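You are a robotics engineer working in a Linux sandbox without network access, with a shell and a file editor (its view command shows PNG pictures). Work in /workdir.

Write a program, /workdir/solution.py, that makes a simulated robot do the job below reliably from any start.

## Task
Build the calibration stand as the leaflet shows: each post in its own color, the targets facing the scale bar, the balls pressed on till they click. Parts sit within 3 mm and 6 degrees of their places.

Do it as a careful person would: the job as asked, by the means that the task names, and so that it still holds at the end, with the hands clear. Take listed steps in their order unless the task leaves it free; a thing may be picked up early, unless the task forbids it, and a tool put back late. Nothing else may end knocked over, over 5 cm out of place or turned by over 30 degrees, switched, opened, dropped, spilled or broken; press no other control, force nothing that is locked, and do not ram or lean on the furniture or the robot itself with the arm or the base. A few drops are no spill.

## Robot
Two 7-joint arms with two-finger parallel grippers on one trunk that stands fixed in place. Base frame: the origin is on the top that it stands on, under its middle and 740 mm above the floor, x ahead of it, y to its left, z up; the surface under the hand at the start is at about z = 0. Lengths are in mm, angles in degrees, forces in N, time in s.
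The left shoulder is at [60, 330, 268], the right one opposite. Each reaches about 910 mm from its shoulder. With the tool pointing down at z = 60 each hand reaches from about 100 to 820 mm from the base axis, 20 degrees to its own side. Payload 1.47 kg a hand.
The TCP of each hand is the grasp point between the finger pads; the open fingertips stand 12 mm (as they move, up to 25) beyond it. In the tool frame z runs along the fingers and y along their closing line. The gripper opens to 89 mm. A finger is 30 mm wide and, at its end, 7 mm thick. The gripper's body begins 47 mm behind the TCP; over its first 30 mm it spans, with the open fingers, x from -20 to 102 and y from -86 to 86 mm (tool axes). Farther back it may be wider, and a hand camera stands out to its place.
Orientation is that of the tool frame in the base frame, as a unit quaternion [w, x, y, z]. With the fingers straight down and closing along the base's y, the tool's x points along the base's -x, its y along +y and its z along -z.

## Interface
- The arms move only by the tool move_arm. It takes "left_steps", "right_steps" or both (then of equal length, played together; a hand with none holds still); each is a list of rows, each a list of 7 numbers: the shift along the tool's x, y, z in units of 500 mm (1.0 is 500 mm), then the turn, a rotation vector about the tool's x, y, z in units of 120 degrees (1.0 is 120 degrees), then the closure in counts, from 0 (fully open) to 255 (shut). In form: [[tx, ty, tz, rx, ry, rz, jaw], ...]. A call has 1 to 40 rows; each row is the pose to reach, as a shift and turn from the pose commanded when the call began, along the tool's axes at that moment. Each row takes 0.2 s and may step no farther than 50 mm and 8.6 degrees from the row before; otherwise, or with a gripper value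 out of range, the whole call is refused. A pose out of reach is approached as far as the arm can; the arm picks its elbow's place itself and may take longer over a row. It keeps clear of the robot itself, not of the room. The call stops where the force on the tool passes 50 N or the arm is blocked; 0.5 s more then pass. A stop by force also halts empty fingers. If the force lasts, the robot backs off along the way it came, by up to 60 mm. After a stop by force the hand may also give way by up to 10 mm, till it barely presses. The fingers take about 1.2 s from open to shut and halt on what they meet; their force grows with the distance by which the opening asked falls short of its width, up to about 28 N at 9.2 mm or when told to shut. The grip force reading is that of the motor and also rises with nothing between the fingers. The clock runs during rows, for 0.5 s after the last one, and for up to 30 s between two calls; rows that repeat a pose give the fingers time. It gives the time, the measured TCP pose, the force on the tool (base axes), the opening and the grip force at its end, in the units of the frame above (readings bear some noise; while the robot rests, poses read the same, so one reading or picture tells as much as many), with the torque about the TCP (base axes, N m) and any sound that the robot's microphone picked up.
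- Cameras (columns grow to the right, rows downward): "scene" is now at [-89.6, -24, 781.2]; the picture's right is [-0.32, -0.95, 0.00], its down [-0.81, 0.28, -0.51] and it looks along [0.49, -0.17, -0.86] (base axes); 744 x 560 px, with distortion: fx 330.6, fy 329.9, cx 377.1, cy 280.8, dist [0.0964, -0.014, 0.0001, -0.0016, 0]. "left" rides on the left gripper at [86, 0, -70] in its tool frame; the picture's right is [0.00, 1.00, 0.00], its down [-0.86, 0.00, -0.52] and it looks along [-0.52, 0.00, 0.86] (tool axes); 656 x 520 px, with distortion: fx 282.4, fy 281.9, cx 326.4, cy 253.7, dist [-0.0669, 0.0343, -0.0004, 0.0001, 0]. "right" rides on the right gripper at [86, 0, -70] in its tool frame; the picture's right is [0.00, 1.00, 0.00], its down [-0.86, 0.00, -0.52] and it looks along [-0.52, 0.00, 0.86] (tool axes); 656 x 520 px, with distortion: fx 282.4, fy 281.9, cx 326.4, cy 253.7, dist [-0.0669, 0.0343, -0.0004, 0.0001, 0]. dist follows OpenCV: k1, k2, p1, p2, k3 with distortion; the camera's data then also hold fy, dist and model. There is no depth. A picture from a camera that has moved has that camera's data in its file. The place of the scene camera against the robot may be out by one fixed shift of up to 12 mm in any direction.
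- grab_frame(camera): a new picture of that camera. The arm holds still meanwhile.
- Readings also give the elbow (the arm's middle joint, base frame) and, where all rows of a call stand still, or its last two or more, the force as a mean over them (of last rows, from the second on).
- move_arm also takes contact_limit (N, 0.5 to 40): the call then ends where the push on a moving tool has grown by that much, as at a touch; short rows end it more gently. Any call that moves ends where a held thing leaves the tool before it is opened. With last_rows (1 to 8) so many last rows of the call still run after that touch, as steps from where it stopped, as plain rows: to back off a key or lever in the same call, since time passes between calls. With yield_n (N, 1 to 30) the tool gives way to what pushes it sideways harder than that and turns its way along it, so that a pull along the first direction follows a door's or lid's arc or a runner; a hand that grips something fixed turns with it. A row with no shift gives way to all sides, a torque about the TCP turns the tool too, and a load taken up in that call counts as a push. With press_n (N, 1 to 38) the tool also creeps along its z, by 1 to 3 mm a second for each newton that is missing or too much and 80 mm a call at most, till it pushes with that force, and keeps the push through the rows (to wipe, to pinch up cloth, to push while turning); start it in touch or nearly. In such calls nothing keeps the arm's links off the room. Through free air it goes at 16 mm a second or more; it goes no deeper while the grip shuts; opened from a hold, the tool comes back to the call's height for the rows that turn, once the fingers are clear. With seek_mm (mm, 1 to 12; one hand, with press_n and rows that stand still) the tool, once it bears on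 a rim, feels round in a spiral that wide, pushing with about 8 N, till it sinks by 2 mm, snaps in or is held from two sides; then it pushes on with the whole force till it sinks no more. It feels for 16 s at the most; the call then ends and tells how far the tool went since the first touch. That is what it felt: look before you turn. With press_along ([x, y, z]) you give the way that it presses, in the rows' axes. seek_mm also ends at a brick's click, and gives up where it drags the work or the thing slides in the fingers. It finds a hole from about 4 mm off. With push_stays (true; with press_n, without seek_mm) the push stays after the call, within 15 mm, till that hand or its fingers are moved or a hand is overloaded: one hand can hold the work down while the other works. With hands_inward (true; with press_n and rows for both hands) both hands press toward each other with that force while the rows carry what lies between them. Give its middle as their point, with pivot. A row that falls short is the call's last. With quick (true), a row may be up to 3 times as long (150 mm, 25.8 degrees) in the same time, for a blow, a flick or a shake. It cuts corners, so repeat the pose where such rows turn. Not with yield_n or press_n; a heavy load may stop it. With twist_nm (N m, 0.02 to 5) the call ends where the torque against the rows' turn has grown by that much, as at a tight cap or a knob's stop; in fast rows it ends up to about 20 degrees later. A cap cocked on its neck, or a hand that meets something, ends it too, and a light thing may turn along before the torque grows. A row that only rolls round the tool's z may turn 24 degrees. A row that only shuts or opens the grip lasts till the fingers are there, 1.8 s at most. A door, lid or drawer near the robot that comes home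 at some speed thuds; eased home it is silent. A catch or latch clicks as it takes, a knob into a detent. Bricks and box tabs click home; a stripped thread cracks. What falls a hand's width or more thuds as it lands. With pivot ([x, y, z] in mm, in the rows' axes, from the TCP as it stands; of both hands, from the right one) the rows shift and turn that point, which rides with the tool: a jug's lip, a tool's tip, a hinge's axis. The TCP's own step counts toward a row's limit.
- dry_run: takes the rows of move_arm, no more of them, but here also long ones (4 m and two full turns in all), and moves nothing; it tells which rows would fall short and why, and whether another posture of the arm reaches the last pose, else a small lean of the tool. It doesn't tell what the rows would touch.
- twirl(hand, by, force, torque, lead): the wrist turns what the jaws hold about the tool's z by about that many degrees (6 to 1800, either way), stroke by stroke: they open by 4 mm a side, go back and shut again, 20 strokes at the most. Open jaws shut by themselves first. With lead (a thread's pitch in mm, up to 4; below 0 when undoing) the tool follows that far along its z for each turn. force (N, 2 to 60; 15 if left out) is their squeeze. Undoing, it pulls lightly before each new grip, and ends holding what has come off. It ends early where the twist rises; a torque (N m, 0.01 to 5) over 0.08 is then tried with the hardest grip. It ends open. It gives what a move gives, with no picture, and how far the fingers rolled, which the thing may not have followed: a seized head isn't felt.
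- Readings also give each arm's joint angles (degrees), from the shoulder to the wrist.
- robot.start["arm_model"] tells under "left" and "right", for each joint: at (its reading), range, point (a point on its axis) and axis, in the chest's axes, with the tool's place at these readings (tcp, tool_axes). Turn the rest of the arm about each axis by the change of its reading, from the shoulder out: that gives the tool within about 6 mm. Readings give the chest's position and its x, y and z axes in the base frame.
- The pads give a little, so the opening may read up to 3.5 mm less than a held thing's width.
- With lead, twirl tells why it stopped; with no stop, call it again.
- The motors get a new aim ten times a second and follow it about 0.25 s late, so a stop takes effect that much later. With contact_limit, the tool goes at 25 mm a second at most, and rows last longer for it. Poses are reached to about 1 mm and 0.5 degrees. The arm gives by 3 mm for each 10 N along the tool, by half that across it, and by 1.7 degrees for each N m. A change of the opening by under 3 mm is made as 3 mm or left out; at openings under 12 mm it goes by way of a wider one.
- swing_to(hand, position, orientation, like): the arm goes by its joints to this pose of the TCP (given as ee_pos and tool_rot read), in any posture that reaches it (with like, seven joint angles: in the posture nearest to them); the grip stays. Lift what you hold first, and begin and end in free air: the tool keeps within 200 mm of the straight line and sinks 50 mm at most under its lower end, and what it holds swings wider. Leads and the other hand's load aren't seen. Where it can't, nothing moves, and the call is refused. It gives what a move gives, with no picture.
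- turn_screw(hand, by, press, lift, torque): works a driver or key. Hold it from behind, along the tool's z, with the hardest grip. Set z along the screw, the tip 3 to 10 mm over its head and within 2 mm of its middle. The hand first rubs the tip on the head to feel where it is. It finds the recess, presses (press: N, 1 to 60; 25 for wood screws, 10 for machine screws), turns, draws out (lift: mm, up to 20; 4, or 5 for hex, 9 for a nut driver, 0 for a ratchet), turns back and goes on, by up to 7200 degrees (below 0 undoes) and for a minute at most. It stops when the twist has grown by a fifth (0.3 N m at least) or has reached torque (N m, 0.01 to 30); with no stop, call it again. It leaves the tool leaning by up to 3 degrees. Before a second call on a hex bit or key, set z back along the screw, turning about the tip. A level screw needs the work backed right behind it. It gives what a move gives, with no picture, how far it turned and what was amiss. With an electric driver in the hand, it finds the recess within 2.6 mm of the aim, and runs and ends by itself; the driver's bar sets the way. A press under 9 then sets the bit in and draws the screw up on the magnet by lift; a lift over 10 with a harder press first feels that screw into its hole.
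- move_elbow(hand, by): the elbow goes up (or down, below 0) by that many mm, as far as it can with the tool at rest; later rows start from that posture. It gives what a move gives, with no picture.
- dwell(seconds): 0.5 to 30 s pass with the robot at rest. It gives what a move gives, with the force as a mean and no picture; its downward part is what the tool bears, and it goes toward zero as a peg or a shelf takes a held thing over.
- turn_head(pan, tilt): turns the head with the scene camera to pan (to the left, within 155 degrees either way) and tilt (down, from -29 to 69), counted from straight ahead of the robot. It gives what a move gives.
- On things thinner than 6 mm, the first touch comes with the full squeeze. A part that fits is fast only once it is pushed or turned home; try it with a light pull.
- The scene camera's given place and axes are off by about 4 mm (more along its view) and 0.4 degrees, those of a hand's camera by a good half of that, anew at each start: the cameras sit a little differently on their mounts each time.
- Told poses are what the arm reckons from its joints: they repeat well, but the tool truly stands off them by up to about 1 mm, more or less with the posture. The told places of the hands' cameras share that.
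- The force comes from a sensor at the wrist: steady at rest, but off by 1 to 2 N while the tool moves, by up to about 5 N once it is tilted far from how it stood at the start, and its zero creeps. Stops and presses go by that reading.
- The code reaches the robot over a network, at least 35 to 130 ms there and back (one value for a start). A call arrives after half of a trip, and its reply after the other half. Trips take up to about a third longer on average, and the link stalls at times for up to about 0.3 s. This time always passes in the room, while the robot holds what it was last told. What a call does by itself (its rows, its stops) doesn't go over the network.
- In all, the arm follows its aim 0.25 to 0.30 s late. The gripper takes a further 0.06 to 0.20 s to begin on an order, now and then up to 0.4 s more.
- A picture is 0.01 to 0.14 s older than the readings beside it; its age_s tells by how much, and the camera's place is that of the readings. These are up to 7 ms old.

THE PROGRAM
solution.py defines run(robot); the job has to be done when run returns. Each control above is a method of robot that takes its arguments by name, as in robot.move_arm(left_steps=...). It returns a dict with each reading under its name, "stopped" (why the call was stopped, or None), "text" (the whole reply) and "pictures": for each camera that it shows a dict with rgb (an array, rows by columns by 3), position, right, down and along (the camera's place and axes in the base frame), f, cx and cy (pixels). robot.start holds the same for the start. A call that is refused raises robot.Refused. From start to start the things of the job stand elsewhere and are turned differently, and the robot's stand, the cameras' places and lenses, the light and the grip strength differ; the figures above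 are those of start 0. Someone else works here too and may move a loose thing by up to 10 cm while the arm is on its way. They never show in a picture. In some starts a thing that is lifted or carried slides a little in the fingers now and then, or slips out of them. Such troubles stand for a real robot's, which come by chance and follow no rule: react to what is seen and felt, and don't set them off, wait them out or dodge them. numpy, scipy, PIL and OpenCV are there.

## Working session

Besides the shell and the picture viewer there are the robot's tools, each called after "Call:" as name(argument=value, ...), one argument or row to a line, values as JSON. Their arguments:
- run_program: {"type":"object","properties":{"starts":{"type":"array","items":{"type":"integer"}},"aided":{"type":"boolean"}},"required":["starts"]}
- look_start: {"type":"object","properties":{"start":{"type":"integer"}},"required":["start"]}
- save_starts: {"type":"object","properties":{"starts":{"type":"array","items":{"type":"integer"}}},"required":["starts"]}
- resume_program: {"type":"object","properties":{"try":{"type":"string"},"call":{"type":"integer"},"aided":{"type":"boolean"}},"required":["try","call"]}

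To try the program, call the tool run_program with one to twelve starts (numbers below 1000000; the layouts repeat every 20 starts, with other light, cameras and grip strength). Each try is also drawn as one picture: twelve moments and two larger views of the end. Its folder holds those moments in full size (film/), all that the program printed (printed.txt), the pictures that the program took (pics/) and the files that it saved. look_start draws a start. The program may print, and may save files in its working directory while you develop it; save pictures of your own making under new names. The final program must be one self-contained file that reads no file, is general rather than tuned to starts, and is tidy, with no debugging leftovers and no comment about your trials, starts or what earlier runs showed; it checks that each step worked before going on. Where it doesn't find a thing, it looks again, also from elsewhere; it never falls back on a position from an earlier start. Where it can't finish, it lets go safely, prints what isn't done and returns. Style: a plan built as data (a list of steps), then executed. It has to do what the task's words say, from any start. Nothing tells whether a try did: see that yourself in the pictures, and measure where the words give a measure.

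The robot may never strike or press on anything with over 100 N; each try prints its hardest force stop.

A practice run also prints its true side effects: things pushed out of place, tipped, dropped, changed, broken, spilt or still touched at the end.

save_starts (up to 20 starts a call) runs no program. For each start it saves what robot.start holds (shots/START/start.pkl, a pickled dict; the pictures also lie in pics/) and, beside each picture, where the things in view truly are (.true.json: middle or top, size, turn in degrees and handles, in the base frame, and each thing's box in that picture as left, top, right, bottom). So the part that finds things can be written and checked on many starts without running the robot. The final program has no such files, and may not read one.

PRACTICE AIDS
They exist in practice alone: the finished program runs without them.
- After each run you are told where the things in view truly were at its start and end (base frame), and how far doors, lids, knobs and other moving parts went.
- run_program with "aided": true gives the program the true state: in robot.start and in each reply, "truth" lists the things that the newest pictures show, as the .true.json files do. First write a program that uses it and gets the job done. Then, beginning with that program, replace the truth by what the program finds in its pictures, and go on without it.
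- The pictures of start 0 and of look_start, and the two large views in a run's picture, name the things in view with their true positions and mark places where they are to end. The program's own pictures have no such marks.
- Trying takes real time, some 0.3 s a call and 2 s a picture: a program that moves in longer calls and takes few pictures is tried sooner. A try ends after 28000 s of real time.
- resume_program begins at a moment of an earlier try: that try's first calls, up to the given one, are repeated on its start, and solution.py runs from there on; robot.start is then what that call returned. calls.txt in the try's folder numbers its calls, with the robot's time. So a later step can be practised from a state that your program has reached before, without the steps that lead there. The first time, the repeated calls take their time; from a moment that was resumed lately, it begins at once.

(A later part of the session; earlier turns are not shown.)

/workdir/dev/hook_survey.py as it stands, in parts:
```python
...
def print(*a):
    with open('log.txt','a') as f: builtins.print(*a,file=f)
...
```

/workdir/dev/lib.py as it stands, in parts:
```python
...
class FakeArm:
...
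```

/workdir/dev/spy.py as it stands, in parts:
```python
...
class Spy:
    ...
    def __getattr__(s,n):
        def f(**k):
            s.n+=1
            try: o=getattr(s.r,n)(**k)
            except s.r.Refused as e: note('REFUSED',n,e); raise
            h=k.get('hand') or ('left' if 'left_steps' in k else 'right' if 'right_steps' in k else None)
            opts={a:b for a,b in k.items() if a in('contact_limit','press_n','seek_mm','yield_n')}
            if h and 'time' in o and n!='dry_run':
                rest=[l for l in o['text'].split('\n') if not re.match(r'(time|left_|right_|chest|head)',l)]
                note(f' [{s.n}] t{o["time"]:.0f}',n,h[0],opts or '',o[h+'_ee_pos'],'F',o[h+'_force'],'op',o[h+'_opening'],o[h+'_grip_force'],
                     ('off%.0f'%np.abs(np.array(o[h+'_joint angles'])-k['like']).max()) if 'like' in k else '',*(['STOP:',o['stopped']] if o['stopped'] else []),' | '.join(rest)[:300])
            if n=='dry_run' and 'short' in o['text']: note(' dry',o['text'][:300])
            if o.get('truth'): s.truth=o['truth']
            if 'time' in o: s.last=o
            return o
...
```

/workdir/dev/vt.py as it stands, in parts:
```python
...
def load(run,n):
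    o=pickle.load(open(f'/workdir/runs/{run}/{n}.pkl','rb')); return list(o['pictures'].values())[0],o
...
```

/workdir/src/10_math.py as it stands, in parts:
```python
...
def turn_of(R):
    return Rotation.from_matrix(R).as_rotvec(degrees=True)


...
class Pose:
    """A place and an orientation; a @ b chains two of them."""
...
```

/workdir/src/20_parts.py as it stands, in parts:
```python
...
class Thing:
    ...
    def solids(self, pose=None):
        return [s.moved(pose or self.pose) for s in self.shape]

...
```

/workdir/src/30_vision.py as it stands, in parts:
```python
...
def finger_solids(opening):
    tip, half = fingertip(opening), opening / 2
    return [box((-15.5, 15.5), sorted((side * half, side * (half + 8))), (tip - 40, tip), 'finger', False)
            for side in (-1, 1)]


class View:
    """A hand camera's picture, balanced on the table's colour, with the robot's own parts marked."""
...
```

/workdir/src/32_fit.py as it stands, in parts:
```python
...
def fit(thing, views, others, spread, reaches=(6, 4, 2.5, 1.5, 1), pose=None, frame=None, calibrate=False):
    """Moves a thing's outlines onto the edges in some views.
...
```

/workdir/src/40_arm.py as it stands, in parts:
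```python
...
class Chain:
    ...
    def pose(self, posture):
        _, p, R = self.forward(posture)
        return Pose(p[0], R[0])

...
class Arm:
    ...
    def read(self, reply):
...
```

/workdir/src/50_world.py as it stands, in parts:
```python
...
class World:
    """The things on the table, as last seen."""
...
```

```bash
cd /workdir && grep -v truth runs/007_start0/log.txt | grep -v dwell | cut -c1-230 | head -150
```

```text
 [1] t1 move_arm l  [379.9, 97.1, 339.9] F [-0.1, -0.2, -0.1] op 88.8 0.0  left joints allow a turn about the tool's z of: [30.0, -330.0] 
 [2] t3 move_arm r  [417.5, -281.3, 340.2] F [-0.2, -0.3, 0.2] op 88.8 0.2  right joints allow a turn about the tool's z of: [350.0, -70.0] 
 [3] t6 swing_to l  [229.4, 620.3, 399.7] F [-0.3, 0.0, 0.1] op 88.8 0.1 off1  
carry scale bar on its pins right [ 322.78 -565.21   29.3 ] z[-0.2  -0.04 -0.98] yaw11.0 [ 277.   -156.34   45.3 ] z[-0.   -0.21 -0.98] yaw90.0 3.9 
 [5] t18 swing_to r  [322.1, -150.0, 226.2] F [0.2, -0.2, -0.1] op 88.8 0.1 off1  
 [8] t24 swing_to r  [314.6, -168.0, 150.1] F [-0.1, 0.1, 0.1] op 88.8 0.2 off1  
 [11] t30 swing_to r  [315.0, -131.8, 149.8] F [-0.2, -0.1, 0.2] op 88.8 0.0 off0  
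 [14] t34 swing_to r  [330.1, -141.9, 188.9] F [-0.2, -0.2, 0.0] op 88.8 0.2 off2  
calibrate right [ 325.27 -150.19    0.  ] z[-0. -0.  1.] yaw0.2 seen 2385 share 0.86 [-0.93 -1.72 -0.85 -0.38 -0.13 -0.05] 
 [17] t38 move_arm r  [329.9, -141.9, 188.6] F [-0.1, 0.0, 0.0] op 39.6 0.1  right joints allow a turn about the tool's z of: [70.0, -360.0] 
 [18] t42 swing_to r  [322.7, -565.4, 94.2] F [0.0, 0.1, 0.1] op 39.6 0.1 off5  
sight scale bar #20 [ 328.94 -564.67   -0.26] z[0. 0. 1.] yaw11.6 seen 492 share 0.93   step [-0.19 -0.64 -0.26 -0.    0.07  0.59]
 [22] t45 move_arm r  [322.6, -565.5, 74.4] F [-0.2, -0.2, 0.0] op 39.6 0.1  right joints allow a turn about the tool's z of: [210.0, -130.0] 
 [23] t48 move_arm r {'contact_limit': 8} [323.6, -566.0, 28.7] F [-0.1, -0.1, -0.1] op 39.6 0.0  right joints allow a turn about the tool's z of: [220.0, -140.0] 
 [24] t50 move_arm r  [323.7, -566.0, 28.8] F [-0.2, -0.3, 0.2] op 24.0 27.6  right joints allow a turn about the tool's z of: [220.0, -140.0] 
sight scale bar #25 [ 328.53 -565.     -0.68] z[0.01 0.   1.  ] yaw11.8 seen 650 share 0.96   step [-0.47 -0.25 -0.42  0.01  0.66  0.19]
 [26] t52 move_arm r  [323.1, -566.0, 93.7] F [0.0, 0.3, -1.3] op 24.0 28.2  right joints allow a turn about the tool's z of: [210.0, -130.0] 
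 [27] t53 swing_to r  [322.1, -566.2, 163.8] F [0.0, -0.5, -1.3] op 24.0 28.1 off1  
 [28] t55 swing_to r  [276.3, -154.8, 95.0] F [-0.7, 0.0, -1.1] op 24.0 27.5 off1  
sight plate #30 [ 325.27 -149.8    -0.28] z[0. 0. 1.] yaw0.3 seen 494 share 0.75   step [-0.    0.4  -0.28 -0.    0.04  0.15]
sight scale bar #30 [ 276.6  -149.05   66.24] z[ 0.01 -0.01  1.  ] yaw90.0 seen 688 share 0.99   step [ 0.87  0.06  0.54  0.43 -0.42 -0.08]
 [31] t58 move_arm r {'contact_limit': 6} [277.2, -155.9, 73.1] F [0.1, -0.1, -1.3] op 24.0 27.4  right joints allow a turn about the tool's z of: [260.0, -140.0] 
sight plate #32 [ 325.19 -149.71   -0.09] z[0. 0. 1.] yaw0.2 seen 552 share 0.67   step [-0.07  0.09  0.19 -0.02 -0.01 -0.08]
sight scale bar #32 [ 277.27 -149.99   44.24] z[-0.  0.  1.] yaw90.5 seen 690 share 0.98   step [ 0.03 -0.01  0.08 -0.15 -0.07  0.07]
 [33] t60 move_arm r {'contact_limit': 6} [277.3, -156.0, 68.5] F [-0.1, -0.2, -1.1] op 24.0 27.4  right joints allow a turn about the tool's z of: [260.0, -140.0] 
 [34] t63 move_arm r {'contact_limit': 6} [277.2, -156.0, 46.9] F [-0.9, -0.2, 0.8] op 24.0 28.4  STOP: stopped in row 12 (right hand): the force on the tool changed by as much as was asked; the commanded pose now lies on the row'
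insert [ 0.07 -0.15  2.12] [-0.9 -0.2  0.8]  
 [35] t80 move_arm r {'press_n': 10, 'seek_mm': 4} [274.8, -156.9, 46.0] F [5.6, -6.2, 7.4] op 24.0 27.8  right joints allow a turn about the tool's z of: [260.0, -140.0] | the right tool went since the first touch: [-2.3, -0.8, -
seek [-2.33 -1.05  1.22] [ 5.6 -6.2  7.4] 
 [36] t83 move_arm r  [274.8, -156.9, 46.0] F [-0.2, -0.1, 0.1] op 40.3 0.0  right joints allow a turn about the tool's z of: [260.0, -140.0] 
 [37] t85 move_arm r  [271.1, -156.6, 107.8] F [-0.1, -0.3, -0.1] op 40.3 0.0  right joints allow a turn about the tool's z of: [260.0, -140.0] 
sight scale bar #38 [ 275.   -152.02   16.59] z[-0.    0.01  1.  ] yaw90.1 seen 494 share 1.00   step [-2.11  2.21  0.65 -0.11  0.8  -0.14]
 [39] t88 swing_to r  [230.1, -620.0, 399.6] F [0.2, -0.4, 0.1] op 40.3 0.3 off2  
carry target in the right slot, facing the bar left [310.    65.    69.74] z[ 0.  0. -1.] yaw180.0 [ 317.43 -197.7    76.68] z[-0. -0. -1.] yaw-179.8 0.5 
 [41] t93 swing_to l  [279.2, 319.3, 485.0] F [0.2, 0.4, -0.3] op 88.8 0.0 off0  
 [42] t95 swing_to l  [323.2, -151.3, 225.5] F [0.2, 0.5, -0.2] op 88.8 0.1 off1  
 [45] t101 swing_to l  [306.0, -138.4, 149.7] F [-0.2, 0.0, -0.1] op 88.8 0.1 off3  
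 [48] t106 swing_to l  [324.8, -171.9, 149.5] F [-0.1, 0.0, -0.2] op 88.8 0.1 off1  
 [51] t111 swing_to l  [276.6, -178.1, 179.6] F [0.1, -0.1, 0.2] op 88.8 0.0 off2  
calibrate left [ 324.11 -150.37   -0.09] z[0. 0. 1.] yaw-0.0 seen 2448 share 0.88 [-1.05  0.06  2.39 -0.11 -0.21 -0.08] 
 [54] t114 move_arm l  [276.7, -178.0, 179.2] F [0.0, 0.3, 0.0] op 64.8 0.1  left joints allow a turn about the tool's z of: [290.0, -70.0] 
 [55] t120 swing_to l  [309.7, 64.9, 134.0] F [0.1, 0.0, 0.1] op 64.8 0.0 off1  
sight target #57 [309.55  65.3    8.97] z[-0.  0.  1.] yaw-0.3 seen 322 share 0.93   step [-0.45  0.3  -0.03 -0.01 -0.05 -0.26]
 [59] t122 move_arm l  [309.0, 65.9, 115.4] F [-0.1, 0.1, -0.1] op 64.8 0.0  left joints allow a turn about the tool's z of: [40.0, -350.0] 
 [60] t125 move_arm l {'contact_limit': 8} [310.2, 65.2, 69.8] F [-0.1, 0.2, -0.1] op 64.8 0.0  left joints allow a turn about the tool's z of: [40.0, -310.0] 
 [61] t127 move_arm l  [310.3, 65.1, 70.0] F [-0.1, -0.1, 0.2] op 49.9 27.5  left joints allow a turn about the tool's z of: [40.0, -310.0] 
sight target #62 [309.79  65.15   8.73] z[-0. -0.  1.] yaw0.2 seen 464 share 0.81   step [ 0.24 -0.14 -0.23  0.16 -0.1   0.44]
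 [63] t129 move_arm l  [310.3, 65.2, 134.3] F [0.0, -0.2, -0.3] op 49.9 26.9  left joints allow a turn about the tool's z of: [40.0, -350.0] 
 [64] t130 swing_to l  [310.1, 65.2, 203.9] F [0.2, 0.1, -0.3] op 49.9 27.6 off1  
 [65] t133 swing_to l  [318.5, -197.3, 123.1] F [-0.1, 0.0, -0.5] op 49.9 27.5 off2  
sight plate #67 [ 324.62 -150.47    0.06] z[0. 0. 1.] yaw0.0 seen 557 share 0.88   step [ 0.52 -0.1   0.15 -0.    0.01  0.05]
sight target #67 [ 318.43 -197.05   61.61] z[-0.01 -0.01  1.  ] yaw0.2 seen 512 share 0.84   step [ 0.69  0.07 -0.13  0.1  -0.56 -0.07]
 [68] t137 move_arm l {'contact_limit': 6} [317.1, -198.7, 101.3] F [0.1, 0.0, -0.2] op 49.9 27.0  left joints allow a turn about the tool's z of: [90.0, -320.0] 
sight plate #69 [ 324.4  -150.5    -0.05] z[0. 0. 1.] yaw0.0 seen 543 share 0.83   step [-0.23 -0.02 -0.11 -0.01 -0.    0.03]
sight target #69 [ 316.34 -199.11   39.86] z[0. 0. 1.] yaw0.1 seen 512 share 0.83   step [-0.32 -0.05 -0.04 -0.06  0.37  0.09]
 [70] t139 move_arm l {'contact_limit': 6} [316.7, -198.1, 97.4] F [-0.1, 0.0, -0.2] op 49.9 27.1  left joints allow a turn about the tool's z of: [90.0, -320.0] 
 [71] t142 move_arm l {'contact_limit': 6} [317.0, -199.0, 78.8] F [-1.1, 1.6, 5.0] op 49.9 27.3  left joints allow a turn about the tool's z of: [90.0, -320.0] 
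insert [ 0.02 -0.67  1.38] [-1.1  1.6  5. ]  
 [72] t144 move_arm l  [316.9, -199.0, 78.9] F [0.1, -0.1, 0.2] op 64.8 0.1  left joints allow a turn about the tool's z of: [90.0, -320.0] 
 [73] t146 move_arm l  [316.8, -198.5, 140.6] F [0.0, 0.0, -0.1] op 64.8 0.1  left joints allow a turn about the tool's z of: [90.0, -320.0] 
sight target #74 [ 315.88 -199.35   17.89] z[-0.01  0.    1.  ] yaw-0.3 seen 315 share 0.96   step [-0.55 -0.86  1.9  -0.13 -0.6  -0.31]
carry target in the left slot, facing the bar left [310.   145.    69.74] z[ 0.  0. -1.] yaw180.0 [ 316.41 -102.45   76.66] z[-0. -0. -1.] yaw-180.0 0.2 
 [75] t148 swing_to l  [309.8, 145.3, 204.6] F [-0.2, -0.1, -0.2] op 64.8 0.1 off1  
 [76] t149 swing_to l  [309.6, 145.2, 134.2] F [0.1, -0.1, 0.0] op 64.8 0.0 off1  
sight target #78 [309.31 145.51   8.98] z[-0.  0.  1.] yaw-0.3 seen 308 share 0.90   step [-0.69  0.51 -0.02 -0.04 -0.   -0.27]
 [80] t151 move_arm l  [309.8, 145.8, 115.0] F [0.1, 0.1, 0.3] op 64.8 0.1  left joints allow a turn about the tool's z of: [80.0, -360.0] 
 [81] t154 move_arm l {'contact_limit': 8} [309.2, 145.4, 69.7] F [0.2, -0.1, -0.1] op 64.8 0.2  left joints allow a turn about the tool's z of: [40.0, -360.0] 
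 [82] t156 move_arm l  [309.2, 145.4, 69.8] F [0.1, 0.1, 0.1] op 49.9 27.5  left joints allow a turn about the tool's z of: [40.0, -360.0] 
sight target #83 [309.59 145.59   8.77] z[-0. -0.  1.] yaw0.2 seen 466 share 0.77   step [ 0.28  0.08 -0.21  0.22 -0.18  0.48]
 [84] t159 move_arm l  [308.9, 145.9, 134.7] F [0.2, -0.3, -0.2] op 49.9 27.6  left joints allow a turn about the tool's z of: [80.0, -360.0] 
 [85] t160 swing_to l  [308.5, 146.1, 284.5] F [0.2, 0.1, -0.6] op 49.9 27.2 off2  
 [86] t162 swing_to l  [315.8, -102.6, 122.4] F [0.0, 0.1, -0.2] op 49.9 27.0 off3  
sight plate #88 [ 324.27 -150.27   -0.04] z[0. 0. 1.] yaw0.2 seen 463 share 0.83   step [-0.13  0.23  0.01 -0.    0.    0.21]
sight target #88 [ 317.36 -102.27   61.61] z[-0.02 -0.    1.  ] yaw0.2 seen 510 share 0.81   step [ 1.12  0.18 -0.05  0.2  -1.06  0.11]
 [89] t166 move_arm l {'contact_limit': 6} [316.3, -102.2, 101.2] F [0.1, -0.1, -0.4] op 49.9 27.3  left joints allow a turn about the tool's z of: [60.0, -330.0] 
sight plate #90 [ 325.12 -150.51   -0.11] z[0. 0. 1.] yaw0.1 seen 433 share 0.84   step [ 0.85 -0.25 -0.06 -0.    0.   -0.11]
sight target #90 [ 315.52 -102.24   40.03] z[0.02 0.   1.  ] yaw0.2 seen 509 share 0.81   step [-0.94 -0.04 -0.07 -0.05  1.   -0.06]
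 [91] t167 move_arm l {'contact_limit': 6} [316.7, -102.3, 97.0] F [0.0, -0.2, -0.4] op 49.9 27.4  left joints allow a turn about the tool's z of: [60.0, -330.0] 
 [92] t169 move_arm l {'contact_limit': 6} [315.8, -103.1, 89.8] F [-0.3, 0.2, 0.5] op 49.9 26.8  STOP: stopped in row 5 (left hand): the force on the tool changed by as much as was asked; the commanded pose now lies on the row's 
insert [-0.95 -0.66 12.77] [-0.3  0.2  0.5]  
 [93] t172 move_arm l {'press_n': 10, 'seek_mm': 4} [315.7, -102.4, 78.7] F [0.0, 0.3, 1.1] op 49.9 26.8  STOP: stopped in row 5 (left hand): it sank and bears again, or is held from two sides; the commanded pose is now the measur
seek [-1.05  0.04  1.67] [0.  0.3 1.1] 
 [94] t173 move_arm l  [315.7, -102.4, 78.6] F [-0.1, 0.0, -0.3] op 64.8 0.2  left joints allow a turn about the tool's z of: [60.0, -330.0] 
 [95] t175 move_arm l  [315.7, -102.7, 143.8] F [-0.1, -0.2, -0.1] op 64.8 0.0  left joints allow a turn about the tool's z of: [60.0, -300.0] 
sight target #96 [ 316.36 -102.69   17.34] z[-0.06  0.    1.  ] yaw-0.4 seen 287 share 0.92   step [-0.65 -0.16  1.48 -0.19 -3.65 -0.55]
carry yellow post in its socket left [380.    45.   127.96] z[ 0.  0. -1.] yaw180.0 [ 365.22 -150.32  134.83] z[-0. -0. -1.] yaw-179.9 0.2 
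 [97] t177 move_arm l  [315.7, -102.8, 143.8] F [-0.2, -0.3, -0.2] op 30.0 0.2  left joints allow a turn about the tool's z of: [60.0, -300.0] 
 [98] t179 swing_to l  [380.2, 45.3, 263.0] F [0.0, -0.1, -0.4] op 30.0 0.0 off4  
 [99] t180 swing_to l  [380.3, 45.6, 192.5] F [0.0, -0.2, -0.2] op 30.0 0.1 off6  
sight yellow post #101 [379.87  45.64   9.  ] z[-0.  0.  1.] yaw-0.0 seen 137 share 0.97   step [-0.13  0.64  0.   -0.06 -0.01 -0.  ]
 [103] t182 move_arm l  [379.5, 45.5, 173.2] F [0.0, -0.2, -0.1] op 30.0 0.1  left joints allow a turn about the tool's z of: [30.0, -310.0] 
 [104] t185 move_arm l {'contact_limit': 8} [379.8, 45.8, 127.5] F [-0.2, -0.2, 0.1] op 30.0 0.0  left joints allow a turn about the tool's z of: [30.0, -310.0] 
 [105] t187 move_arm l  [379.8, 45.8, 127.5] F [0.0, 0.1, 0.3] op 13.9 27.9  left joints allow a turn about the tool's z of: [30.0, -310.0] 
sight yellow post #106 [379.71  45.6    9.01] z[0. 0. 1.] yaw-0.0 seen 178 share 0.65   step [-0.16 -0.04  0.01 -0.01  0.05 -0.01]
 [107] t190 move_arm l  [379.7, 45.6, 193.1] F [0.0, -0.3, -0.8] op 13.9 27.5  left joints allow a turn about the tool's z of: [30.0, -310.0] 
 [108] t191 swing_to l  [365.2, -150.7, 188.1] F [-0.1, 0.0, -1.0] op 13.9 28.1 off1  
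sight plate #110 [ 324.2  -150.81   -0.18] z[0. 0. 1.] yaw-0.1 seen 544 share 0.79   step [-0.92 -0.3  -0.07 -0.   -0.   -0.27]
sight yellow post #110 [ 364.16 -150.61   69.47] z[0.01 0.   1.  ] yaw-0.0 seen 201 share 0.74   step [-1.28 -0.2  -0.14 -0.12  0.76 -0.  ]
 [111] t194 move_arm l {'contact_limit': 6} [364.1, -150.5, 166.9] F [0.0, -0.1, -0.6] op 13.9 28.0  left joints allow a turn about the tool's z of: [60.0, -330.0] 
sight plate #112 [ 324.38 -150.54   -0.12] z[0. 0. 1.] yaw-0.0 seen 594 share 0.81   step [ 0.18  0.27  0.06  0.01 -0.    0.09]
sight yellow post #112 [ 365.69 -150.9    48.23] z[-0.01  0.    1.  ] yaw0.1 seen 189 share 0.67   step [ 1.78  0.   -0.03  0.02 -0.85  0.  ]
 [113] t196 move_arm l {'contact_limit': 6} [364.1, -150.9, 162.7] F [-0.1, -0.2, -0.6] op 13.9 28.2  left joints allow a turn about the tool's z of: [60.0, -330.0] 
 [114] t199 move_arm l {'contact_limit': 6} [363.8, -150.8, 136.5] F [0.0, 0.1, 0.4] op 13.9 27.8  STOP: stopped in row 14 (left hand): the force on the tool changed by as much as was asked; the commanded pose now lies on the row'
insert [-0.29 -0.31  1.96] [0.  0.1 0.4]  
 [115] t201 move_arm l  [363.8, -150.8, 136.5] F [0.1, -0.3, 0.0] op 29.5 0.0  left joints allow a turn about the tool's z of: [60.0, -330.0] 
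 [116] t203 move_arm l  [364.0, -150.7, 201.6] F [0.2, 0.0, -0.4] op 29.5 0.1  left joints allow a turn about the tool's z of: [60.0, -310.0] 
sight yellow post #117 [ 364.37 -150.91   17.22] z[-0.  0.  1.] yaw0.1 seen 99 share 0.95   step [-0.01 -0.35  1.36 -0.17 -0.05 -0.  ]
carry blue post in its socket left [380.   165.    97.96] z[ 0.  0. -1.] yaw180.0 [ 359.38 -235.5   104.88] z[-0. -0. -1.] yaw180.0 0.2 
 [118] t205 swing_to l  [380.3, 166.4, 232.3] F [-0.2, 0.2, -0.6] op 29.5 0.0 off1  
 [119] t206 swing_to l  [379.4, 165.4, 162.6] F [-0.1, -0.1, -0.1] op 29.5 0.1 off1  
sight blue post #121 [379.84 165.58   8.99] z[-0.  0.  1.] yaw0.0 seen 111 share 0.61   step [-0.16  0.58 -0.01 -0.06 -0.01  0.  ]
 [123] t208 move_arm l  [379.6, 166.1, 143.1] F [-0.2, -0.2, -0.1] op 29.5 0.1  left joints allow a turn about the tool's z of: [20.0, -360.0] 
 [124] t211 move_arm l {'contact_limit': 8} [380.5, 164.7, 98.0] F [0.0, 0.0, -0.2] op 29.5 0.0  left joints allow a turn about the tool's z of: [20.0, -330.0] 
 [125] t213 move_arm l  [380.5, 164.7, 98.0] F [0.1, 0.1, 0.1] op 13.9 28.0  left joints allow a turn about the tool's z of: [20.0, -330.0] 
sight blue post #126 [380.06 165.03   8.93] z[ 0. -0.  1.] yaw0.0 seen 141 share 0.42   step [ 0.22 -0.55 -0.06  0.25  0.02  0.  ]
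 [127] t216 move_arm l  [380.3, 165.6, 162.7] F [-0.1, -0.2, -0.8] op 13.9 27.7  left joints allow a turn about the tool's z of: [30.0, -360.0] 
 [128] t218 swing_to l  [379.9, 166.3, 412.4] F [0.0, -0.4, -0.8] op 13.9 27.6 off0  
 [129] t220 swing_to l  [360.0, -235.7, 229.1] F [0.0, 0.0, -0.5] op 13.9 28.6 off2  
 [130] t222 swing_to l  [359.5, -235.2, 159.3] F [-0.1, -0.1, -0.5] op 13.9 27.9 off1  
sight plate #132 [ 324.23 -150.65   -0.17] z[0. 0. 1.] yaw-0.1 seen 539 share 0.79   step [-0.15 -0.11 -0.05  0.    0.   -0.05]
sight blue post #132 [ 357.24 -235.2    69.87] z[0.03 0.   1.  ] yaw-0.1 seen 169 share 0.57   step [-1.82 -0.15 -0.36 -0.15  1.44 -0.  ]
 [133] t225 move_arm l {'contact_limit': 6} [359.6, -236.5, 137.4] F [-0.1, 0.0, -0.7] op 13.9 28.1  left joints allow a turn about the tool's z of: [70.0, -320.0] 
sight plate #134 [ 324.27 -150.8    -0.15] z[0. 0. 1.] yaw0.0 seen 545 share 0.81   step [ 0.04 -0.14  0.01  0.    0.01  0.1 ]
sight blue post #134 [ 361.62 -236.49   48.02] z[-0.02  0.    1.  ] yaw0.0 seen 160 share 0.54   step [ 2.31  0.    0.09  0.03 -1.36 -0.  ]
 [135] t227 move_arm l {'contact_limit': 6} [359.1, -235.2, 132.9] F [0.0, -0.3, -0.7] op 13.9 28.1  left joints allow a turn about the tool's z of: [70.0, -320.0] 
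 [136] t230 move_arm l {'contact_limit': 6} [359.2, -236.2, 106.7] F [-0.3, 1.1, 3.4] op 13.9 27.7  left joints allow a turn about the tool's z of: [70.0, -320.0] 
insert [ 0.09 -0.34  1.43] [-0.3  1.1  3.4]  
 [137] t232 move_arm l  [359.2, -236.1, 106.8] F [0.1, 0.1, -0.3] op 29.5 0.0  left joints allow a turn about the tool's z of: [70.0, -320.0] 
 [138] t234 move_arm l  [359.1, -236.5, 168.9] F [0.1, 0.0, -0.4] op 29.5 0.1  left joints allow a turn about the tool's z of: [70.0, -310.0] 
sight blue post #139 [ 359.1  -236.13   17.06] z[0.01 0.   1.  ] yaw-0.0 seen 77 share 0.78   step [-0.2  -0.35  1.19 -0.24  0.46 -0.  ]
carry red post in its socket left [380.   105.    67.96] z[ 0.  0. -1.] yaw180.0 [359.3  -65.75  74.74] z[-0. -0. -1.] yaw-180.0 0.3 
 [140] t236 swing_to l  [359.2, -236.0, 238.4] F [0.2, 0.1, -0.4] op 29.5 0.0 off2  
 [141] t238 swing_to l  [379.9, 105.7, 133.0] F [0.1, 0.1, -0.3] op 29.5 0.1 off3  
sight red post #143 [379.97 105.76   9.  ] z[-0. -0.  1.] yaw-0.0 seen 83 share 0.80   step [-0.03  0.76  0.    0.01 -0.   -0.  ]
 [145] t240 move_arm l  [379.8, 105.5, 113.4] F [-0.1, 0.0, -0.3] op 29.5 0.1  left joints allow a turn about the tool's z of: [30.0, -320.0] 
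 [146] t243 move_arm l {'contact_limit': 8} [380.0, 105.6, 67.9] F [0.1, 0.0, -0.2] op 29.5 0.1  left joints allow a turn about the tool's z of: [30.0, -320.0] 
 [147] t245 move_arm l  [380.0, 105.8, 67.8] F [0.0, -0.4, -0.1] op 13.9 28.1  left joints allow a turn about the tool's z of: [30.0, -320.0] 
sight red post #148 [379.72 105.87   8.9 ] z[-0. -0.  1.] yaw0.0 seen 98 share 0.13   step [-0.25  0.11 -0.1   0.02  0.    0.  ]
 [149] t248 move_arm l  [380.3, 105.6, 132.9] F [0.2, -0.3, -0.8] op 13.9 27.6  left joints allow a turn about the tool's z of: [30.0, -320.0] 
 [150] t250 swing_to l  [360.3, -64.4, 128.8] F [-0.2, -0.2, -0.7] op 13.9 27.5 off0  
sight plate #152 [ 323.56 -150.51   -0.03] z[0. 0. 1.] yaw-0.1 seen 553 share 0.78   step [-0.71  0.29  0.13 -0.01  0.01 -0.12]
sight red post #152 [360.32 -65.06  69.54] z[-0.    0.01  1.  ] yaw0.0 seen 130 share 0.48   step [ 0.51 -0.41 -0.36 -0.4  -0.22  0.  ]
 [153] t254 move_arm l {'contact_limit': 6} [358.1, -66.9, 107.4] F [0.2, -0.2, -0.3] op 13.9 28.0  left joints allow a turn about the tool's z of: [50.0, -310.0] 
sight plate #154 [ 323.52 -150.52   -0.04] z[0. 0. 1.] yaw-0.0 seen 544 share 0.78   step [-0.03 -0.01 -0.01  0.    0.01  0.09]
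sight red post #154 [358.44 -66.63  47.87] z[ 0.01 -0.    1.  ] yaw0.1 seen 122 share 0.43   step [ 0.1   0.13 -0.26  0.13  0.57  0.  ]
 [155] t255 move_arm l {'contact_limit': 6} [358.9, -65.3, 102.6] F [0.1, -0.2, -0.6] op 13.9 28.1  left joints allow a turn about the tool's z of: [50.0, -310.0] 
 [156] t258 move_arm l {'contact_limit': 6} [359.0, -65.8, 76.9] F [0.5, 0.7, 0.3] op 13.9 28.6  STOP: stopped in row 13 (left hand): the force on the tool changed by as much as was asked; the commanded pose now lies on the row's 
insert [ 0.45 -0.24  1.76] [0.5 0.7 0.3]  
 [157] t260 move_arm l  [359.0, -65.8, 76.9] F [0.2, -0.4, -0.2] op 29.5 0.2  left joints allow a turn about the tool's z of: [90.0, -340.0] 
 [158] t262 move_arm l  [358.9, -65.4, 142.1] F [0.0, -0.4, -0.6] op 29.5 0.0  left joints allow a turn about the tool's z of: [50.0, -310.0] 
```

View /workdir/runs/007_start0/film.png

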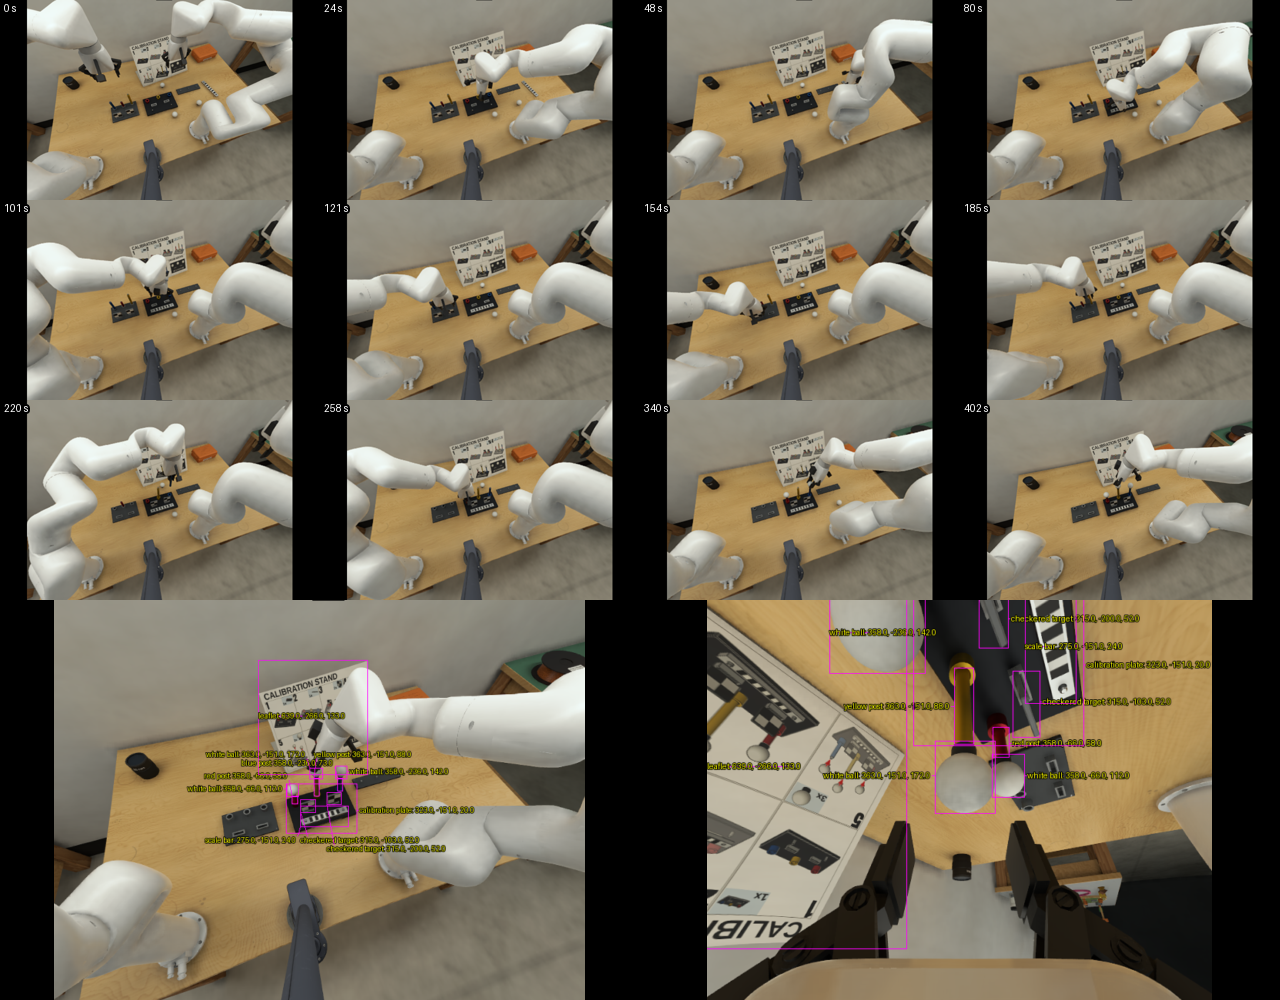

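```bash
cd /workdir && sed -i "s/if not re.match(r'(time|left_|right_|chest|head)',l)\]/if not re.match(r'(time|left|right|chest|head|stopped)',l)]/; s/\*(\['STOP:',o\['stopped'\]\]/*(['STOP:',re.sub(r'stopped in|\\\\(.*hand\\\\)|; the commanded.*','',o['stopped'])[:150]]/" dev/spy.py; grep -n "STOP" dev/spy.py | cut -c1-300; grep -v truth runs/007_start0/log.txt | grep -v dwell | sed 's/[a-z]* joints allow[^]]*]//' | sed -n '151,230p' | grep -v swing_to | cut -c1-420
```

```text
38:                     ('off%.0f'%np.abs(np.array(o[h+'_joint angles'])-k['like']).max()) if 'like' in k else '',*(['STOP:',re.sub(r'stopped in|\(.*hand\)|; the commanded.*','',o['stopped'])[:150]] if o['stopped'] else []),' | '.join(rest)[:300])
sight red post #159 [358.43 -64.3   17.28] z[ 0.01 -0.02  1.  ] yaw0.1 seen 46 share 0.70   step [-0.12  1.21  1.41  1.31  0.31  0.  ]
carry ball on the red post right [ 468.   -217.     40.08] z[ 0.  0. -1.] yaw-135.0 [358.66 -65.44 125.96] z[-0. -0. -1.] yaw-105.0 0.5 
 [163] t272 move_arm r  [230.4, -619.3, 399.2] F [-0.2, 0.0, -0.3] op 54.5 0.1   
sight ball #166 [ 467.93 -217.82   28.93] z[ 0. -0.  1.] yaw-0.0 seen 75 share 0.96   step [-0.07 -0.82 -0.07  0.    0.   -0.  ]
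 [168] t278 move_arm r  [467.4, -217.8, 85.6] F [-0.1, 0.1, -0.2] op 54.5 0.1   
 [169] t280 move_arm r {'contact_limit': 8} [468.4, -217.8, 39.5] F [-0.2, 0.2, 0.2] op 54.5 0.1   
 [170] t282 move_arm r  [468.7, -217.8, 39.5] F [-0.1, -0.1, -0.3] op 36.5 28.3   
sight ball #171 [ 468.31 -218.16   29.02] z[0. 0. 1.] yaw-0.0 seen 133 share 0.53   step [ 0.38 -0.33  0.09 -0.18  0.19 -0.  ]
 [172] t285 move_arm r  [468.3, -218.7, 104.8] F [0.0, -0.1, -0.5] op 36.5 28.0   
sight plate #176 [ 323.56 -151.73   -0.08] z[0. 0. 1.] yaw0.2 seen 346 share 0.88   step [ 0.04 -1.21 -0.04  0.   -0.01  0.21]
sight ball #176 [358.35 -65.36 154.72] z[-0.    0.02  1.  ] yaw29.9 seen 128 share 0.51   step [-0.16  0.13  0.   -0.71  0.23 -0.  ]
 [177] t291 move_arm r {'contact_limit': 6} [358.7, -66.6, 143.1] F [0.1, 0.1, -0.5] op 36.5 28.0   
sight plate #178 [ 323.85 -151.87   -0.13] z[0. 0. 1.] yaw0.2 seen 377 share 0.84   step [ 0.29 -0.14 -0.05  0.   -0.01 -0.02]
sight ball #178 [358.15 -66.66 132.49] z[-0.01 -0.    1.  ] yaw29.8 seen 127 share 0.57   step [-0.05  0.26 -0.13 -0.37 -0.46 -0.  ]
 [179] t292 move_arm r {'contact_limit': 6} [359.6, -67.0, 140.2] F [0.1, 0.0, -0.4] op 36.5 27.8   
 [180] t294 move_arm r {'contact_limit': 6} [360.3, -65.4, 129.1] F [-0.4, -0.2, 1.1] op 36.5 27.9  STOP: stopped in row 8 (right hand): the force on the tool changed by as much as was asked; the commanded pose now lies on the row's line, as far along as the tool got  | stopped in row 8 (right hand): the force on the tool changed by as much as was asked; the commanded pose now lies on the row's line, as far along as 
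insert [1.   1.21 3.7 ] [-0.4 -0.2  1.1]  
 [181] t297 move_arm r {'press_n': 26} [363.9, -62.0, 125.9] F [-2.8, -2.1, 24.2] op 36.5 27.7   | heard: snap 
press [4.6  4.61 0.5 ] [-2.8 -2.1 24.2] 
 [182] t299 move_arm r  [362.7, -62.9, 126.1] F [-0.1, -0.1, 0.0] op 54.0 0.1   
 [183] t301 move_arm r  [361.0, -64.9, 176.6] F [0.0, 0.1, 0.0] op 54.0 0.1   
sight ball #184 [357.89 -67.03 116.93] z[0.   0.01 1.  ] yaw29.8 seen 90 share 0.72   step [-0.82  0.08  2.13 -0.7   0.5  -0.  ]
carry ball on the blue post right [ 203.19 -212.81   39.13] z[-0.29 -0.29 -0.91] yaw45.0 [ 359.23 -241.18  155.03] z[-0.    0.41 -0.91] yaw-89.8 2.6 
sight ball #188 [ 200.64 -215.6    28.97] z[-0. -0.  1.] yaw-0.0 seen 108 share 0.81   step [ 0.64  0.4  -0.03  0.06 -0.   -0.  ]
 [190] t326 move_arm r  [203.7, -212.9, 84.7] F [-0.3, 0.2, 0.2] op 54.0 0.2   
 [191] t329 move_arm r {'contact_limit': 8} [204.1, -212.6, 39.1] F [-0.4, 0.1, 0.0] op 54.0 0.1   
 [192] t330 move_arm r  [204.1, -212.6, 39.1] F [-0.2, 0.0, 0.2] op 37.2 27.3   
sight ball #193 [ 201.31 -215.59   29.07] z[-0. -0.  1.] yaw-0.0 seen 109 share 0.52   step [ 0.67  0.01  0.1   0.05 -0.04 -0.01]
 [194] t333 move_arm r  [203.8, -211.9, 104.0] F [-0.3, 0.3, -0.4] op 37.2 27.7   
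sight plate #198 [ 323.2  -151.58   -0.13] z[0. 0. 1.] yaw0.3 seen 414 share 0.81   step [-0.65  0.3   0.    0.02 -0.01  0.09]
sight ball #198 [ 359.47 -236.69  184.88] z[0.   0.01 1.  ] yaw-134.9 seen 147 share 0.70   step [-0.01  0.03 -0.11  0.44 -0.57  0.  ]
 [199] t340 move_arm r {'contact_limit': 6} [358.5, -240.7, 173.1] F [0.1, 0.1, -0.2] op 37.2 27.1   
sight plate #200 [ 323.26 -151.07    0.01] z[ 0. -0.  1.] yaw0.2 seen 419 share 0.84   step [ 0.07  0.51  0.14  0.03  0.   -0.07]
sight ball #200 [ 358.41 -236.35  162.98] z[0.   0.01 1.  ] yaw-135.0 seen 133 share 0.67   step [-0.11 -0.09 -0.03  0.32 -0.38  0.  ]
 [201] t342 move_arm r {'contact_limit': 6} [358.8, -240.7, 168.6] F [-0.3, 0.1, -0.5] op 37.2 27.0   
 [202] t344 move_arm r {'contact_limit': 6} [359.7, -240.3, 158.7] F [-0.2, 0.0, 0.6] op 37.2 26.7  STOP: stopped in row 8 (right hand): the force on the tool changed by as much as was asked; the commanded pose now lies on the row's line, as far along as the tool got  | stopped in row 8 (right hand): the force on the tool changed by as much as was asked; the commanded pose now lies on the row's line, as far along as 
insert [0.98 0.12 3.65] [-0.2  0.   0.6]  
 [203] t346 move_arm r {'press_n': 26} [364.9, -241.7, 152.6] F [-1.4, 0.2, 23.2] op 36.5 26.4   | heard: snap 
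press [ 6.18 -1.28 -2.45] [-1.4  0.2 23.2] 
 [204] t349 move_arm r  [364.4, -241.6, 152.7] F [-0.2, 0.0, -0.1] op 54.0 0.1   
 [205] t351 move_arm r  [361.2, -240.3, 204.8] F [-0.2, -0.1, -0.4] op 54.0 0.0   
sight ball #206 [ 358.08 -237.07  147.24] z[-0.    0.01  1.  ] yaw-135.0 seen 110 share 0.86   step [ 1.16  0.38  2.27  0.51 -0.26 -0.  ]
carry ball on the yellow post right [ 234.9  -418.25   39.13] z[-0.35  0.2  -0.91] yaw-30.0 [ 361.1  -154.88  185.12] z[ 0.2   0.35 -0.91] yaw-119.8 2.3 
sight ball #210 [ 231.01 -416.43   28.98] z[-0.  0.  1.] yaw0.0 seen 108 share 0.91   step [ 0.01 -0.43 -0.02 -0.04 -0.04  0.02]
 [212] t376 move_arm r  [234.5, -417.9, 84.4] F [-0.2, -0.2, 0.0] op 54.0 0.2   
 [213] t379 move_arm r {'contact_limit': 8} [235.4, -418.8, 39.3] F [0.0, 0.1, 0.2] op 54.0 0.1   
 [214] t380 move_arm r  [235.5, -418.8, 39.3] F [0.0, 0.2, 0.5] op 36.7 27.2   
sight ball #215 [ 231.4  -416.43   29.09] z[-0.  0.  1.] yaw0.0 seen 111 share 0.51   step [ 0.39  0.    0.11 -0.02 -0.03 -0.  ]
 [216] t383 move_arm r  [236.1, -419.0, 104.1] F [-0.1, 0.0, -0.1] op 36.7 27.1   
sight plate #220 [ 323.69 -152.38   -0.14] z[0. 0. 1.] yaw0.2 seen 297 share 0.81   step [ 0.42 -1.32 -0.16 -0.01 -0.01 -0.02]
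sight ball #220 [ 363.14 -151.52  214.96] z[-0.  0.  1.] yaw-89.8 seen 153 share 0.37   step [ 0.52 -0.34  0.26  0.04 -0.13  0.  ]
 [221] t391 move_arm r {'contact_limit': 6} [361.3, -156.3, 203.7] F [-0.2, 0.3, 0.0] op 36.7 27.2   
sight plate #222 [ 323.96 -151.39   -0.23] z[0. 0. 1.] yaw0.2 seen 343 share 0.82   step [ 0.27  0.99 -0.08 -0.01 -0.01 -0.02]
sight ball #222 [ 363.11 -153.2   194.09] z[-0. -0.  1.] yaw-89.8 seen 152 share 0.38   step [ 1.03 -0.59  0.59  0.07  0.14  0.  ]
 [223] t393 move_arm r {'contact_limit': 6} [361.3, -155.4, 198.5] F [-0.2, 0.0, 0.1] op 36.7 27.0   
 [224] t395 move_arm r {'contact_limit': 6} [363.0, -155.2, 188.6] F [-0.4, 0.0, 0.9] op 36.7 27.3  STOP: stopped in row 8 (right hand): the force on the tool changed by as much as was asked; the commanded pose now lies on the row's line, as far along as the tool got  | stopped in row 8 (right hand): the force on the tool changed by as much as was asked; the commanded pose now lies on the row's line, as far along as 
insert [1.38 0.17 3.63] [-0.4  0.   0.9]  
 [225] t398 move_arm r {'press_n': 26} [368.7, -153.8, 184.8] F [-1.6, -0.3, 23.5] op 36.5 26.5   | heard: snap 
press [ 7.08  1.57 -0.17] [-1.6 -0.3 23.5] 
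 [226] t400 move_arm r  [367.8, -154.5, 184.8] F [-0.2, 0.2, 0.1] op 54.0 0.1   
 [227] t402 move_arm r  [364.7, -154.4, 233.2] F [-0.4, 0.1, 0.0] op 54.0 0.1   
sight ball #228 [ 362.84 -151.62  177.07] z[0.   0.01 1.  ] yaw-89.8 seen 109 share 0.68   step [ 0.37 -1.16  2.3  -0.03 -0.6  -0.  ]
```

```bash
cd /workdir && cat >> dev/lib.py <<'E'
def run_view(run,n,arms=None,camera=False):
    d=pickle.load(open(f'/workdir/runs/{run}/view{n:03d}.pkl','rb')); v=View.__new__(View); v.__dict__.update(d)
    v.arm=arms[d['arm']] if arms else FakeArm(d['arm'])
    if not arms: v.arm.camera_error=d['error']
    v.told=Pose(*d['told']); v.tool=Pose(*d['tool']); v.rgb=d['rgb'].astype(np.float32)*d['gain']; v.fingers=finger_solids(v.opening)
    v.hidden=np.unpackbits(d['hidden'])[:v.rgb.shape[0]*v.rgb.shape[1]].reshape(v.rgb.shape[:2])>0
    if camera:
        p=json.load(open(f'/workdir/runs/{run}/pics/{n:03d}_{d["arm"]}.json')); v.told=Pose(p['position'],Rotation.from_matrix(np.array([p['right'],p['down'],p['along']]).T).as_matrix())
    w=World()
    for t,(p,lost,seated) in zip(w.things,d['world']): t.pose=p and Pose(*p); t.lost=lost; t.seated=seated
    w.clutter=[]; v.w=w; v.load=None if d['load'] is None else w.things[d['load']]
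    return v
def numbers(run): return sorted(int(f[-7:-4]) for f in glob.glob(f'/workdir/runs/{run}/view*.pkl'))
E
python3 - <<'E'
exec(open('/workdir/dev/lib.py').read())
run='007_start0'
for side,cal in (('left',(44,47,50,53)),('right',(7,10,13,16))):
  res={}
  for cam in (False,True):
    arms={s:FakeArm(s) for s in ('left','right')}
    vs=[run_view(run,n,arms,cam) for n in cal]; w=vs[0].w
    m=fit(w.plate,vs,w.solids(w.plate),(5,5,.01,.01,.01,3),(8,5,3,2,1,1),calibrate=True); print(side,cam,m.pose.p,arms[side].camera_error)
    for n in numbers(run):
        if n<39: continue
        v=run_view(run,n,arms,cam)
        if v.arm.side!=side: continue
        m=fit(v.w.plate,[v],v.w.solids(v.w.plate),(3,3,3,.3,.3,1.5),(4,2.5,1.5,1))
        if m.seen>300: res.setdefault(n,[]).append(np.r_[m.pose.p,turn_of(m.pose.R)])
  for n,r in res.items(): print(n,*r)
  print(np.array([r for r in res.values() if len(r)==2]).std(0))
E
```

```text
left False [ 324.11 -150.37   -0.09] [-1.05  0.05  2.39 -0.11 -0.21 -0.08]Traceback (most recent call last):
  File "<stdin>", line 7, in <module>
  File "<string>", line 56, in run_view
FileNotFoundError: [Errno 2] No such file or directory: '/workdir/runs/007_start0/pics/044_left.json'
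```

```bash
cd /workdir && ls runs/007_start0/pics | grep json | tr '\n' ' '; ls runs/007_start0 | tr '\n' ' '; du -sh runs/007_start0; df -h /workdir | tail -1
```

```text
000_left.json 000_right.json 000_scene.json 009_right.json 013_right.json 017_right.json 021_right.json 026_right.json 032_right.json 038_right.json 041_right.json 048_right.json 056_left.json 060_left.json 064_left.json 067_left.json 073_left.json 078_left.json 084_left.json 087_left.json 093_left.json 097_left.json 103_left.json 109_left.json 111_left.json 118_left.json 123_left.json 129_left.json 133_left.json 135_left.json 141_left.json 146_left.json 151_left.json 158_left.json 160_left.json 166_left.json 170_left.json 176_left.json 180_left.json 182_left.json 188_left.json 196_right.json 201_right.json 206_right.json 209_right.json 215_right.json 220_right.json 225_right.json 230_right.json 233_right.json 239_right.json 244_right.json 249_right.json 254_right.json 257_right.json 263_right.json calls.txt film film.png log.txt pics printed.txt solution.py view007.pkl view010.pkl view013.pkl view016.pkl view020.pkl view025.pkl view030.pkl view032.pkl view038.pkl view044.pkl view047.pkl view050.pkl view053.pkl view057.pkl view062.pkl view067.pkl view069.pkl view074.pkl view078.pkl view083.pkl view088.pkl view090.pkl view096.pkl view101.pkl view106.pkl view110.pkl view112.pkl view117.pkl view121.pkl view126.pkl view132.pkl view134.pkl view139.pkl view143.pkl view148.pkl view152.pkl view154.pkl view159.pkl view166.pkl view171.pkl view176.pkl view178.pkl view184.pkl view188.pkl view193.pkl view198.pkl view200.pkl view206.pkl view210.pkl view215.pkl view220.pkl view222.pkl view228.pkl 81M	runs/007_start0
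/dev/vda        252G  1.9G   80G   3% /
```

```bash
cd /workdir && python3 - <<'E'
s=open('dev/lib.py').read()
s=s.replace("""p=json.load(open(f'/workdir/runs/{run}/pics/{n:03d}_{d["arm"]}.json'));""","""p=json.load(open([f for f in sorted(glob.glob(f'/workdir/runs/{run}/pics/*t.json')) if '/000_' not in f][numbers(run).index(n)]));""")
open('dev/lib.py','w').write(s)
E
cat > dev/t_noise.py <<'E'
exec(open('/workdir/dev/lib.py').read())
run='007_start0'
for side,cal in (('left',(44,47,50,53)),('right',(7,10,13,16))):
  res={}
  for cam in (False,True):
    arms={s:FakeArm(s) for s in ('left','right')}
    vs=[run_view(run,n,arms,cam) for n in cal]; w=vs[0].w
    m=fit(w.plate,vs,w.solids(w.plate),(5,5,.01,.01,.01,3),(8,5,3,2,1,1),calibrate=True); print(side,cam,m.pose.p,arms[side].camera_error)
    for n in numbers(run):
        if n<39: continue
        v=run_view(run,n,arms,cam)
        if v.arm.side!=side: continue
        m=fit(v.w.plate,[v],v.w.solids(v.w.plate),(3,3,3,.1,.1,1.5),(4,2.5,1.5,1))
        if m.seen>300: res.setdefault(n,[]).append(np.r_[m.pose.p,turn_of(m.pose.R)])
  for n,r in res.items(): print(n,*r)
  print(np.array([r for r in res.values() if len(r)==2]).std(0))
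E
python3 dev/t_noise.py
```

```text
left False [ 324.11 -150.37   -0.09] [-1.05  0.05  2.39 -0.11 -0.21 -0.08]
left True [ 323.19 -150.32   -0.09] [-0.74 -0.51  1.72 -0.09 -0.14 -0.09]
44 [ 324.15 -150.36   -0.11   -0.02    0.05   -0.08] [ 323.17 -150.43   -0.23   -0.02    0.05   -0.06]
47 [ 323.95 -150.37    0.09   -0.02    0.06    0.  ] [ 322.97 -150.34    0.11   -0.02    0.06   -0.06]
50 [ 323.94 -150.21   -0.15   -0.01    0.04   -0.07] [ 323.27 -150.26   -0.14   -0.02    0.03   -0.11]
53 [ 324.27 -150.53   -0.07   -0.02    0.02   -0.05] [ 323.19 -150.22   -0.04   -0.03    0.02   -0.06]
67 [ 324.56 -150.52    0.22   -0.04    0.04   -0.03] [ 323.56 -150.29    0.38   -0.04    0.04    0.  ]
69 [ 324.36 -150.49   -0.09   -0.05    0.03   -0.  ] [ 323.8  -149.78    0.32   -0.03    0.08    0.3 ]
74 [ 324.42 -150.98   -0.37   -0.02    0.07   -0.01] [ 323.31 -150.52    0.1    -0.03    0.07   -0.01]
88 [ 324.25 -150.27   -0.02   -0.04    0.05    0.24] [ 323.66 -149.96    0.15   -0.04    0.06    0.23]
90 [ 325.1  -150.51   -0.15   -0.04    0.06    0.15] [ 323.85 -150.09   -0.05   -0.04    0.04    0.16]
96 [ 324.28 -150.49    0.03   -0.06    0.07   -0.05] [ 323.24 -149.93    0.07   -0.06    0.08   -0.08]
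101 [ 323.06 -150.36   -0.13   -0.02    0.06   -0.22] [ 322.46 -150.02    0.24   -0.02    0.06   -0.18]
110 [ 324.21 -150.81   -0.33   -0.05    0.02   -0.13] [ 323.14 -150.25   -0.04   -0.03    0.03   -0.06]
112 [ 324.38 -150.56   -0.01   -0.02    0.02   -0.04] [ 322.85 -150.13   -0.09   -0.01    0.03   -0.04]
117 [ 323.83 -150.78   -0.09   -0.03    0.04   -0.05] [ 322.97 -150.17   -0.06   -0.01    0.03   -0.08]
132 [ 324.24 -150.63   -0.25   -0.02    0.04   -0.08] [ 323.39 -150.36    0.02   -0.02    0.04   -0.08]
134 [ 324.26 -150.8    -0.13   -0.03    0.06    0.02] [ 323.28 -150.26    0.32   -0.01    0.07   -0.07]
139 [ 324.41 -150.73   -0.14   -0.03    0.05    0.  ] [ 323.34 -150.33    0.13   -0.03    0.05   -0.05]
152 [ 323.54 -150.48    0.11   -0.04    0.07   -0.1 ] [ 322.7  -149.97    0.02   -0.01    0.06   -0.08]
154 [ 323.52 -150.52   -0.03   -0.03    0.07   -0.01] [ 322.63 -150.13   -0.16   -0.01    0.07   -0.09]
159 [ 323.48 -150.37   -0.23    0.      0.06   -0.09] [ 322.59 -150.07    0.12    0.      0.06   -0.03]
[[0.44 0.19 0.14 0.01 0.02 0.09]
 [0.38 0.18 0.16 0.01 0.02 0.11]]
right False [ 325.27 -150.19    0.  ] [-0.93 -1.72 -0.85 -0.38 -0.13 -0.05]
right True [ 325.67 -150.14    0.  ] [-0.65 -1.41 -0.57 -0.34 -0.13 -0.04]
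166 [ 322.21 -151.87    0.71    0.01    0.08    0.2 ] [ 322.38 -151.9     0.83    0.01    0.08    0.16]
176 [ 323.56 -151.72   -0.15   -0.02    0.02    0.2 ] [ 324.22 -151.58   -0.14   -0.02    0.02    0.11]
178 [ 323.84 -151.86   -0.2    -0.03   -0.      0.19] [ 324.07 -151.71    0.12   -0.02    0.      0.14]
184 [ 323.48 -151.9    -0.1    -0.03    0.      0.13] [ 324.37 -151.73   -0.36   -0.02    0.      0.13]
198 [ 323.2  -151.54   -0.13    0.03    0.      0.27] [ 324.03 -151.5     0.06    0.04    0.01    0.16]
200 [ 323.37 -151.51    0.81    0.08    0.01    0.16] [ 323.78 -151.39    0.72    0.07    0.01    0.16]
206 [ 323.43 -151.23    0.08    0.06    0.01    0.11] [ 324.02 -151.11   -0.18    0.06    0.01    0.18]
222 [ 323.96 -151.36   -0.33   -0.02    0.      0.16] [ 323.99 -151.49   -0.92   -0.03    0.01    0.17]
[[0.5  0.24 0.4  0.04 0.02 0.05]
 [0.58 0.23 0.53 0.04 0.02 0.02]]
```

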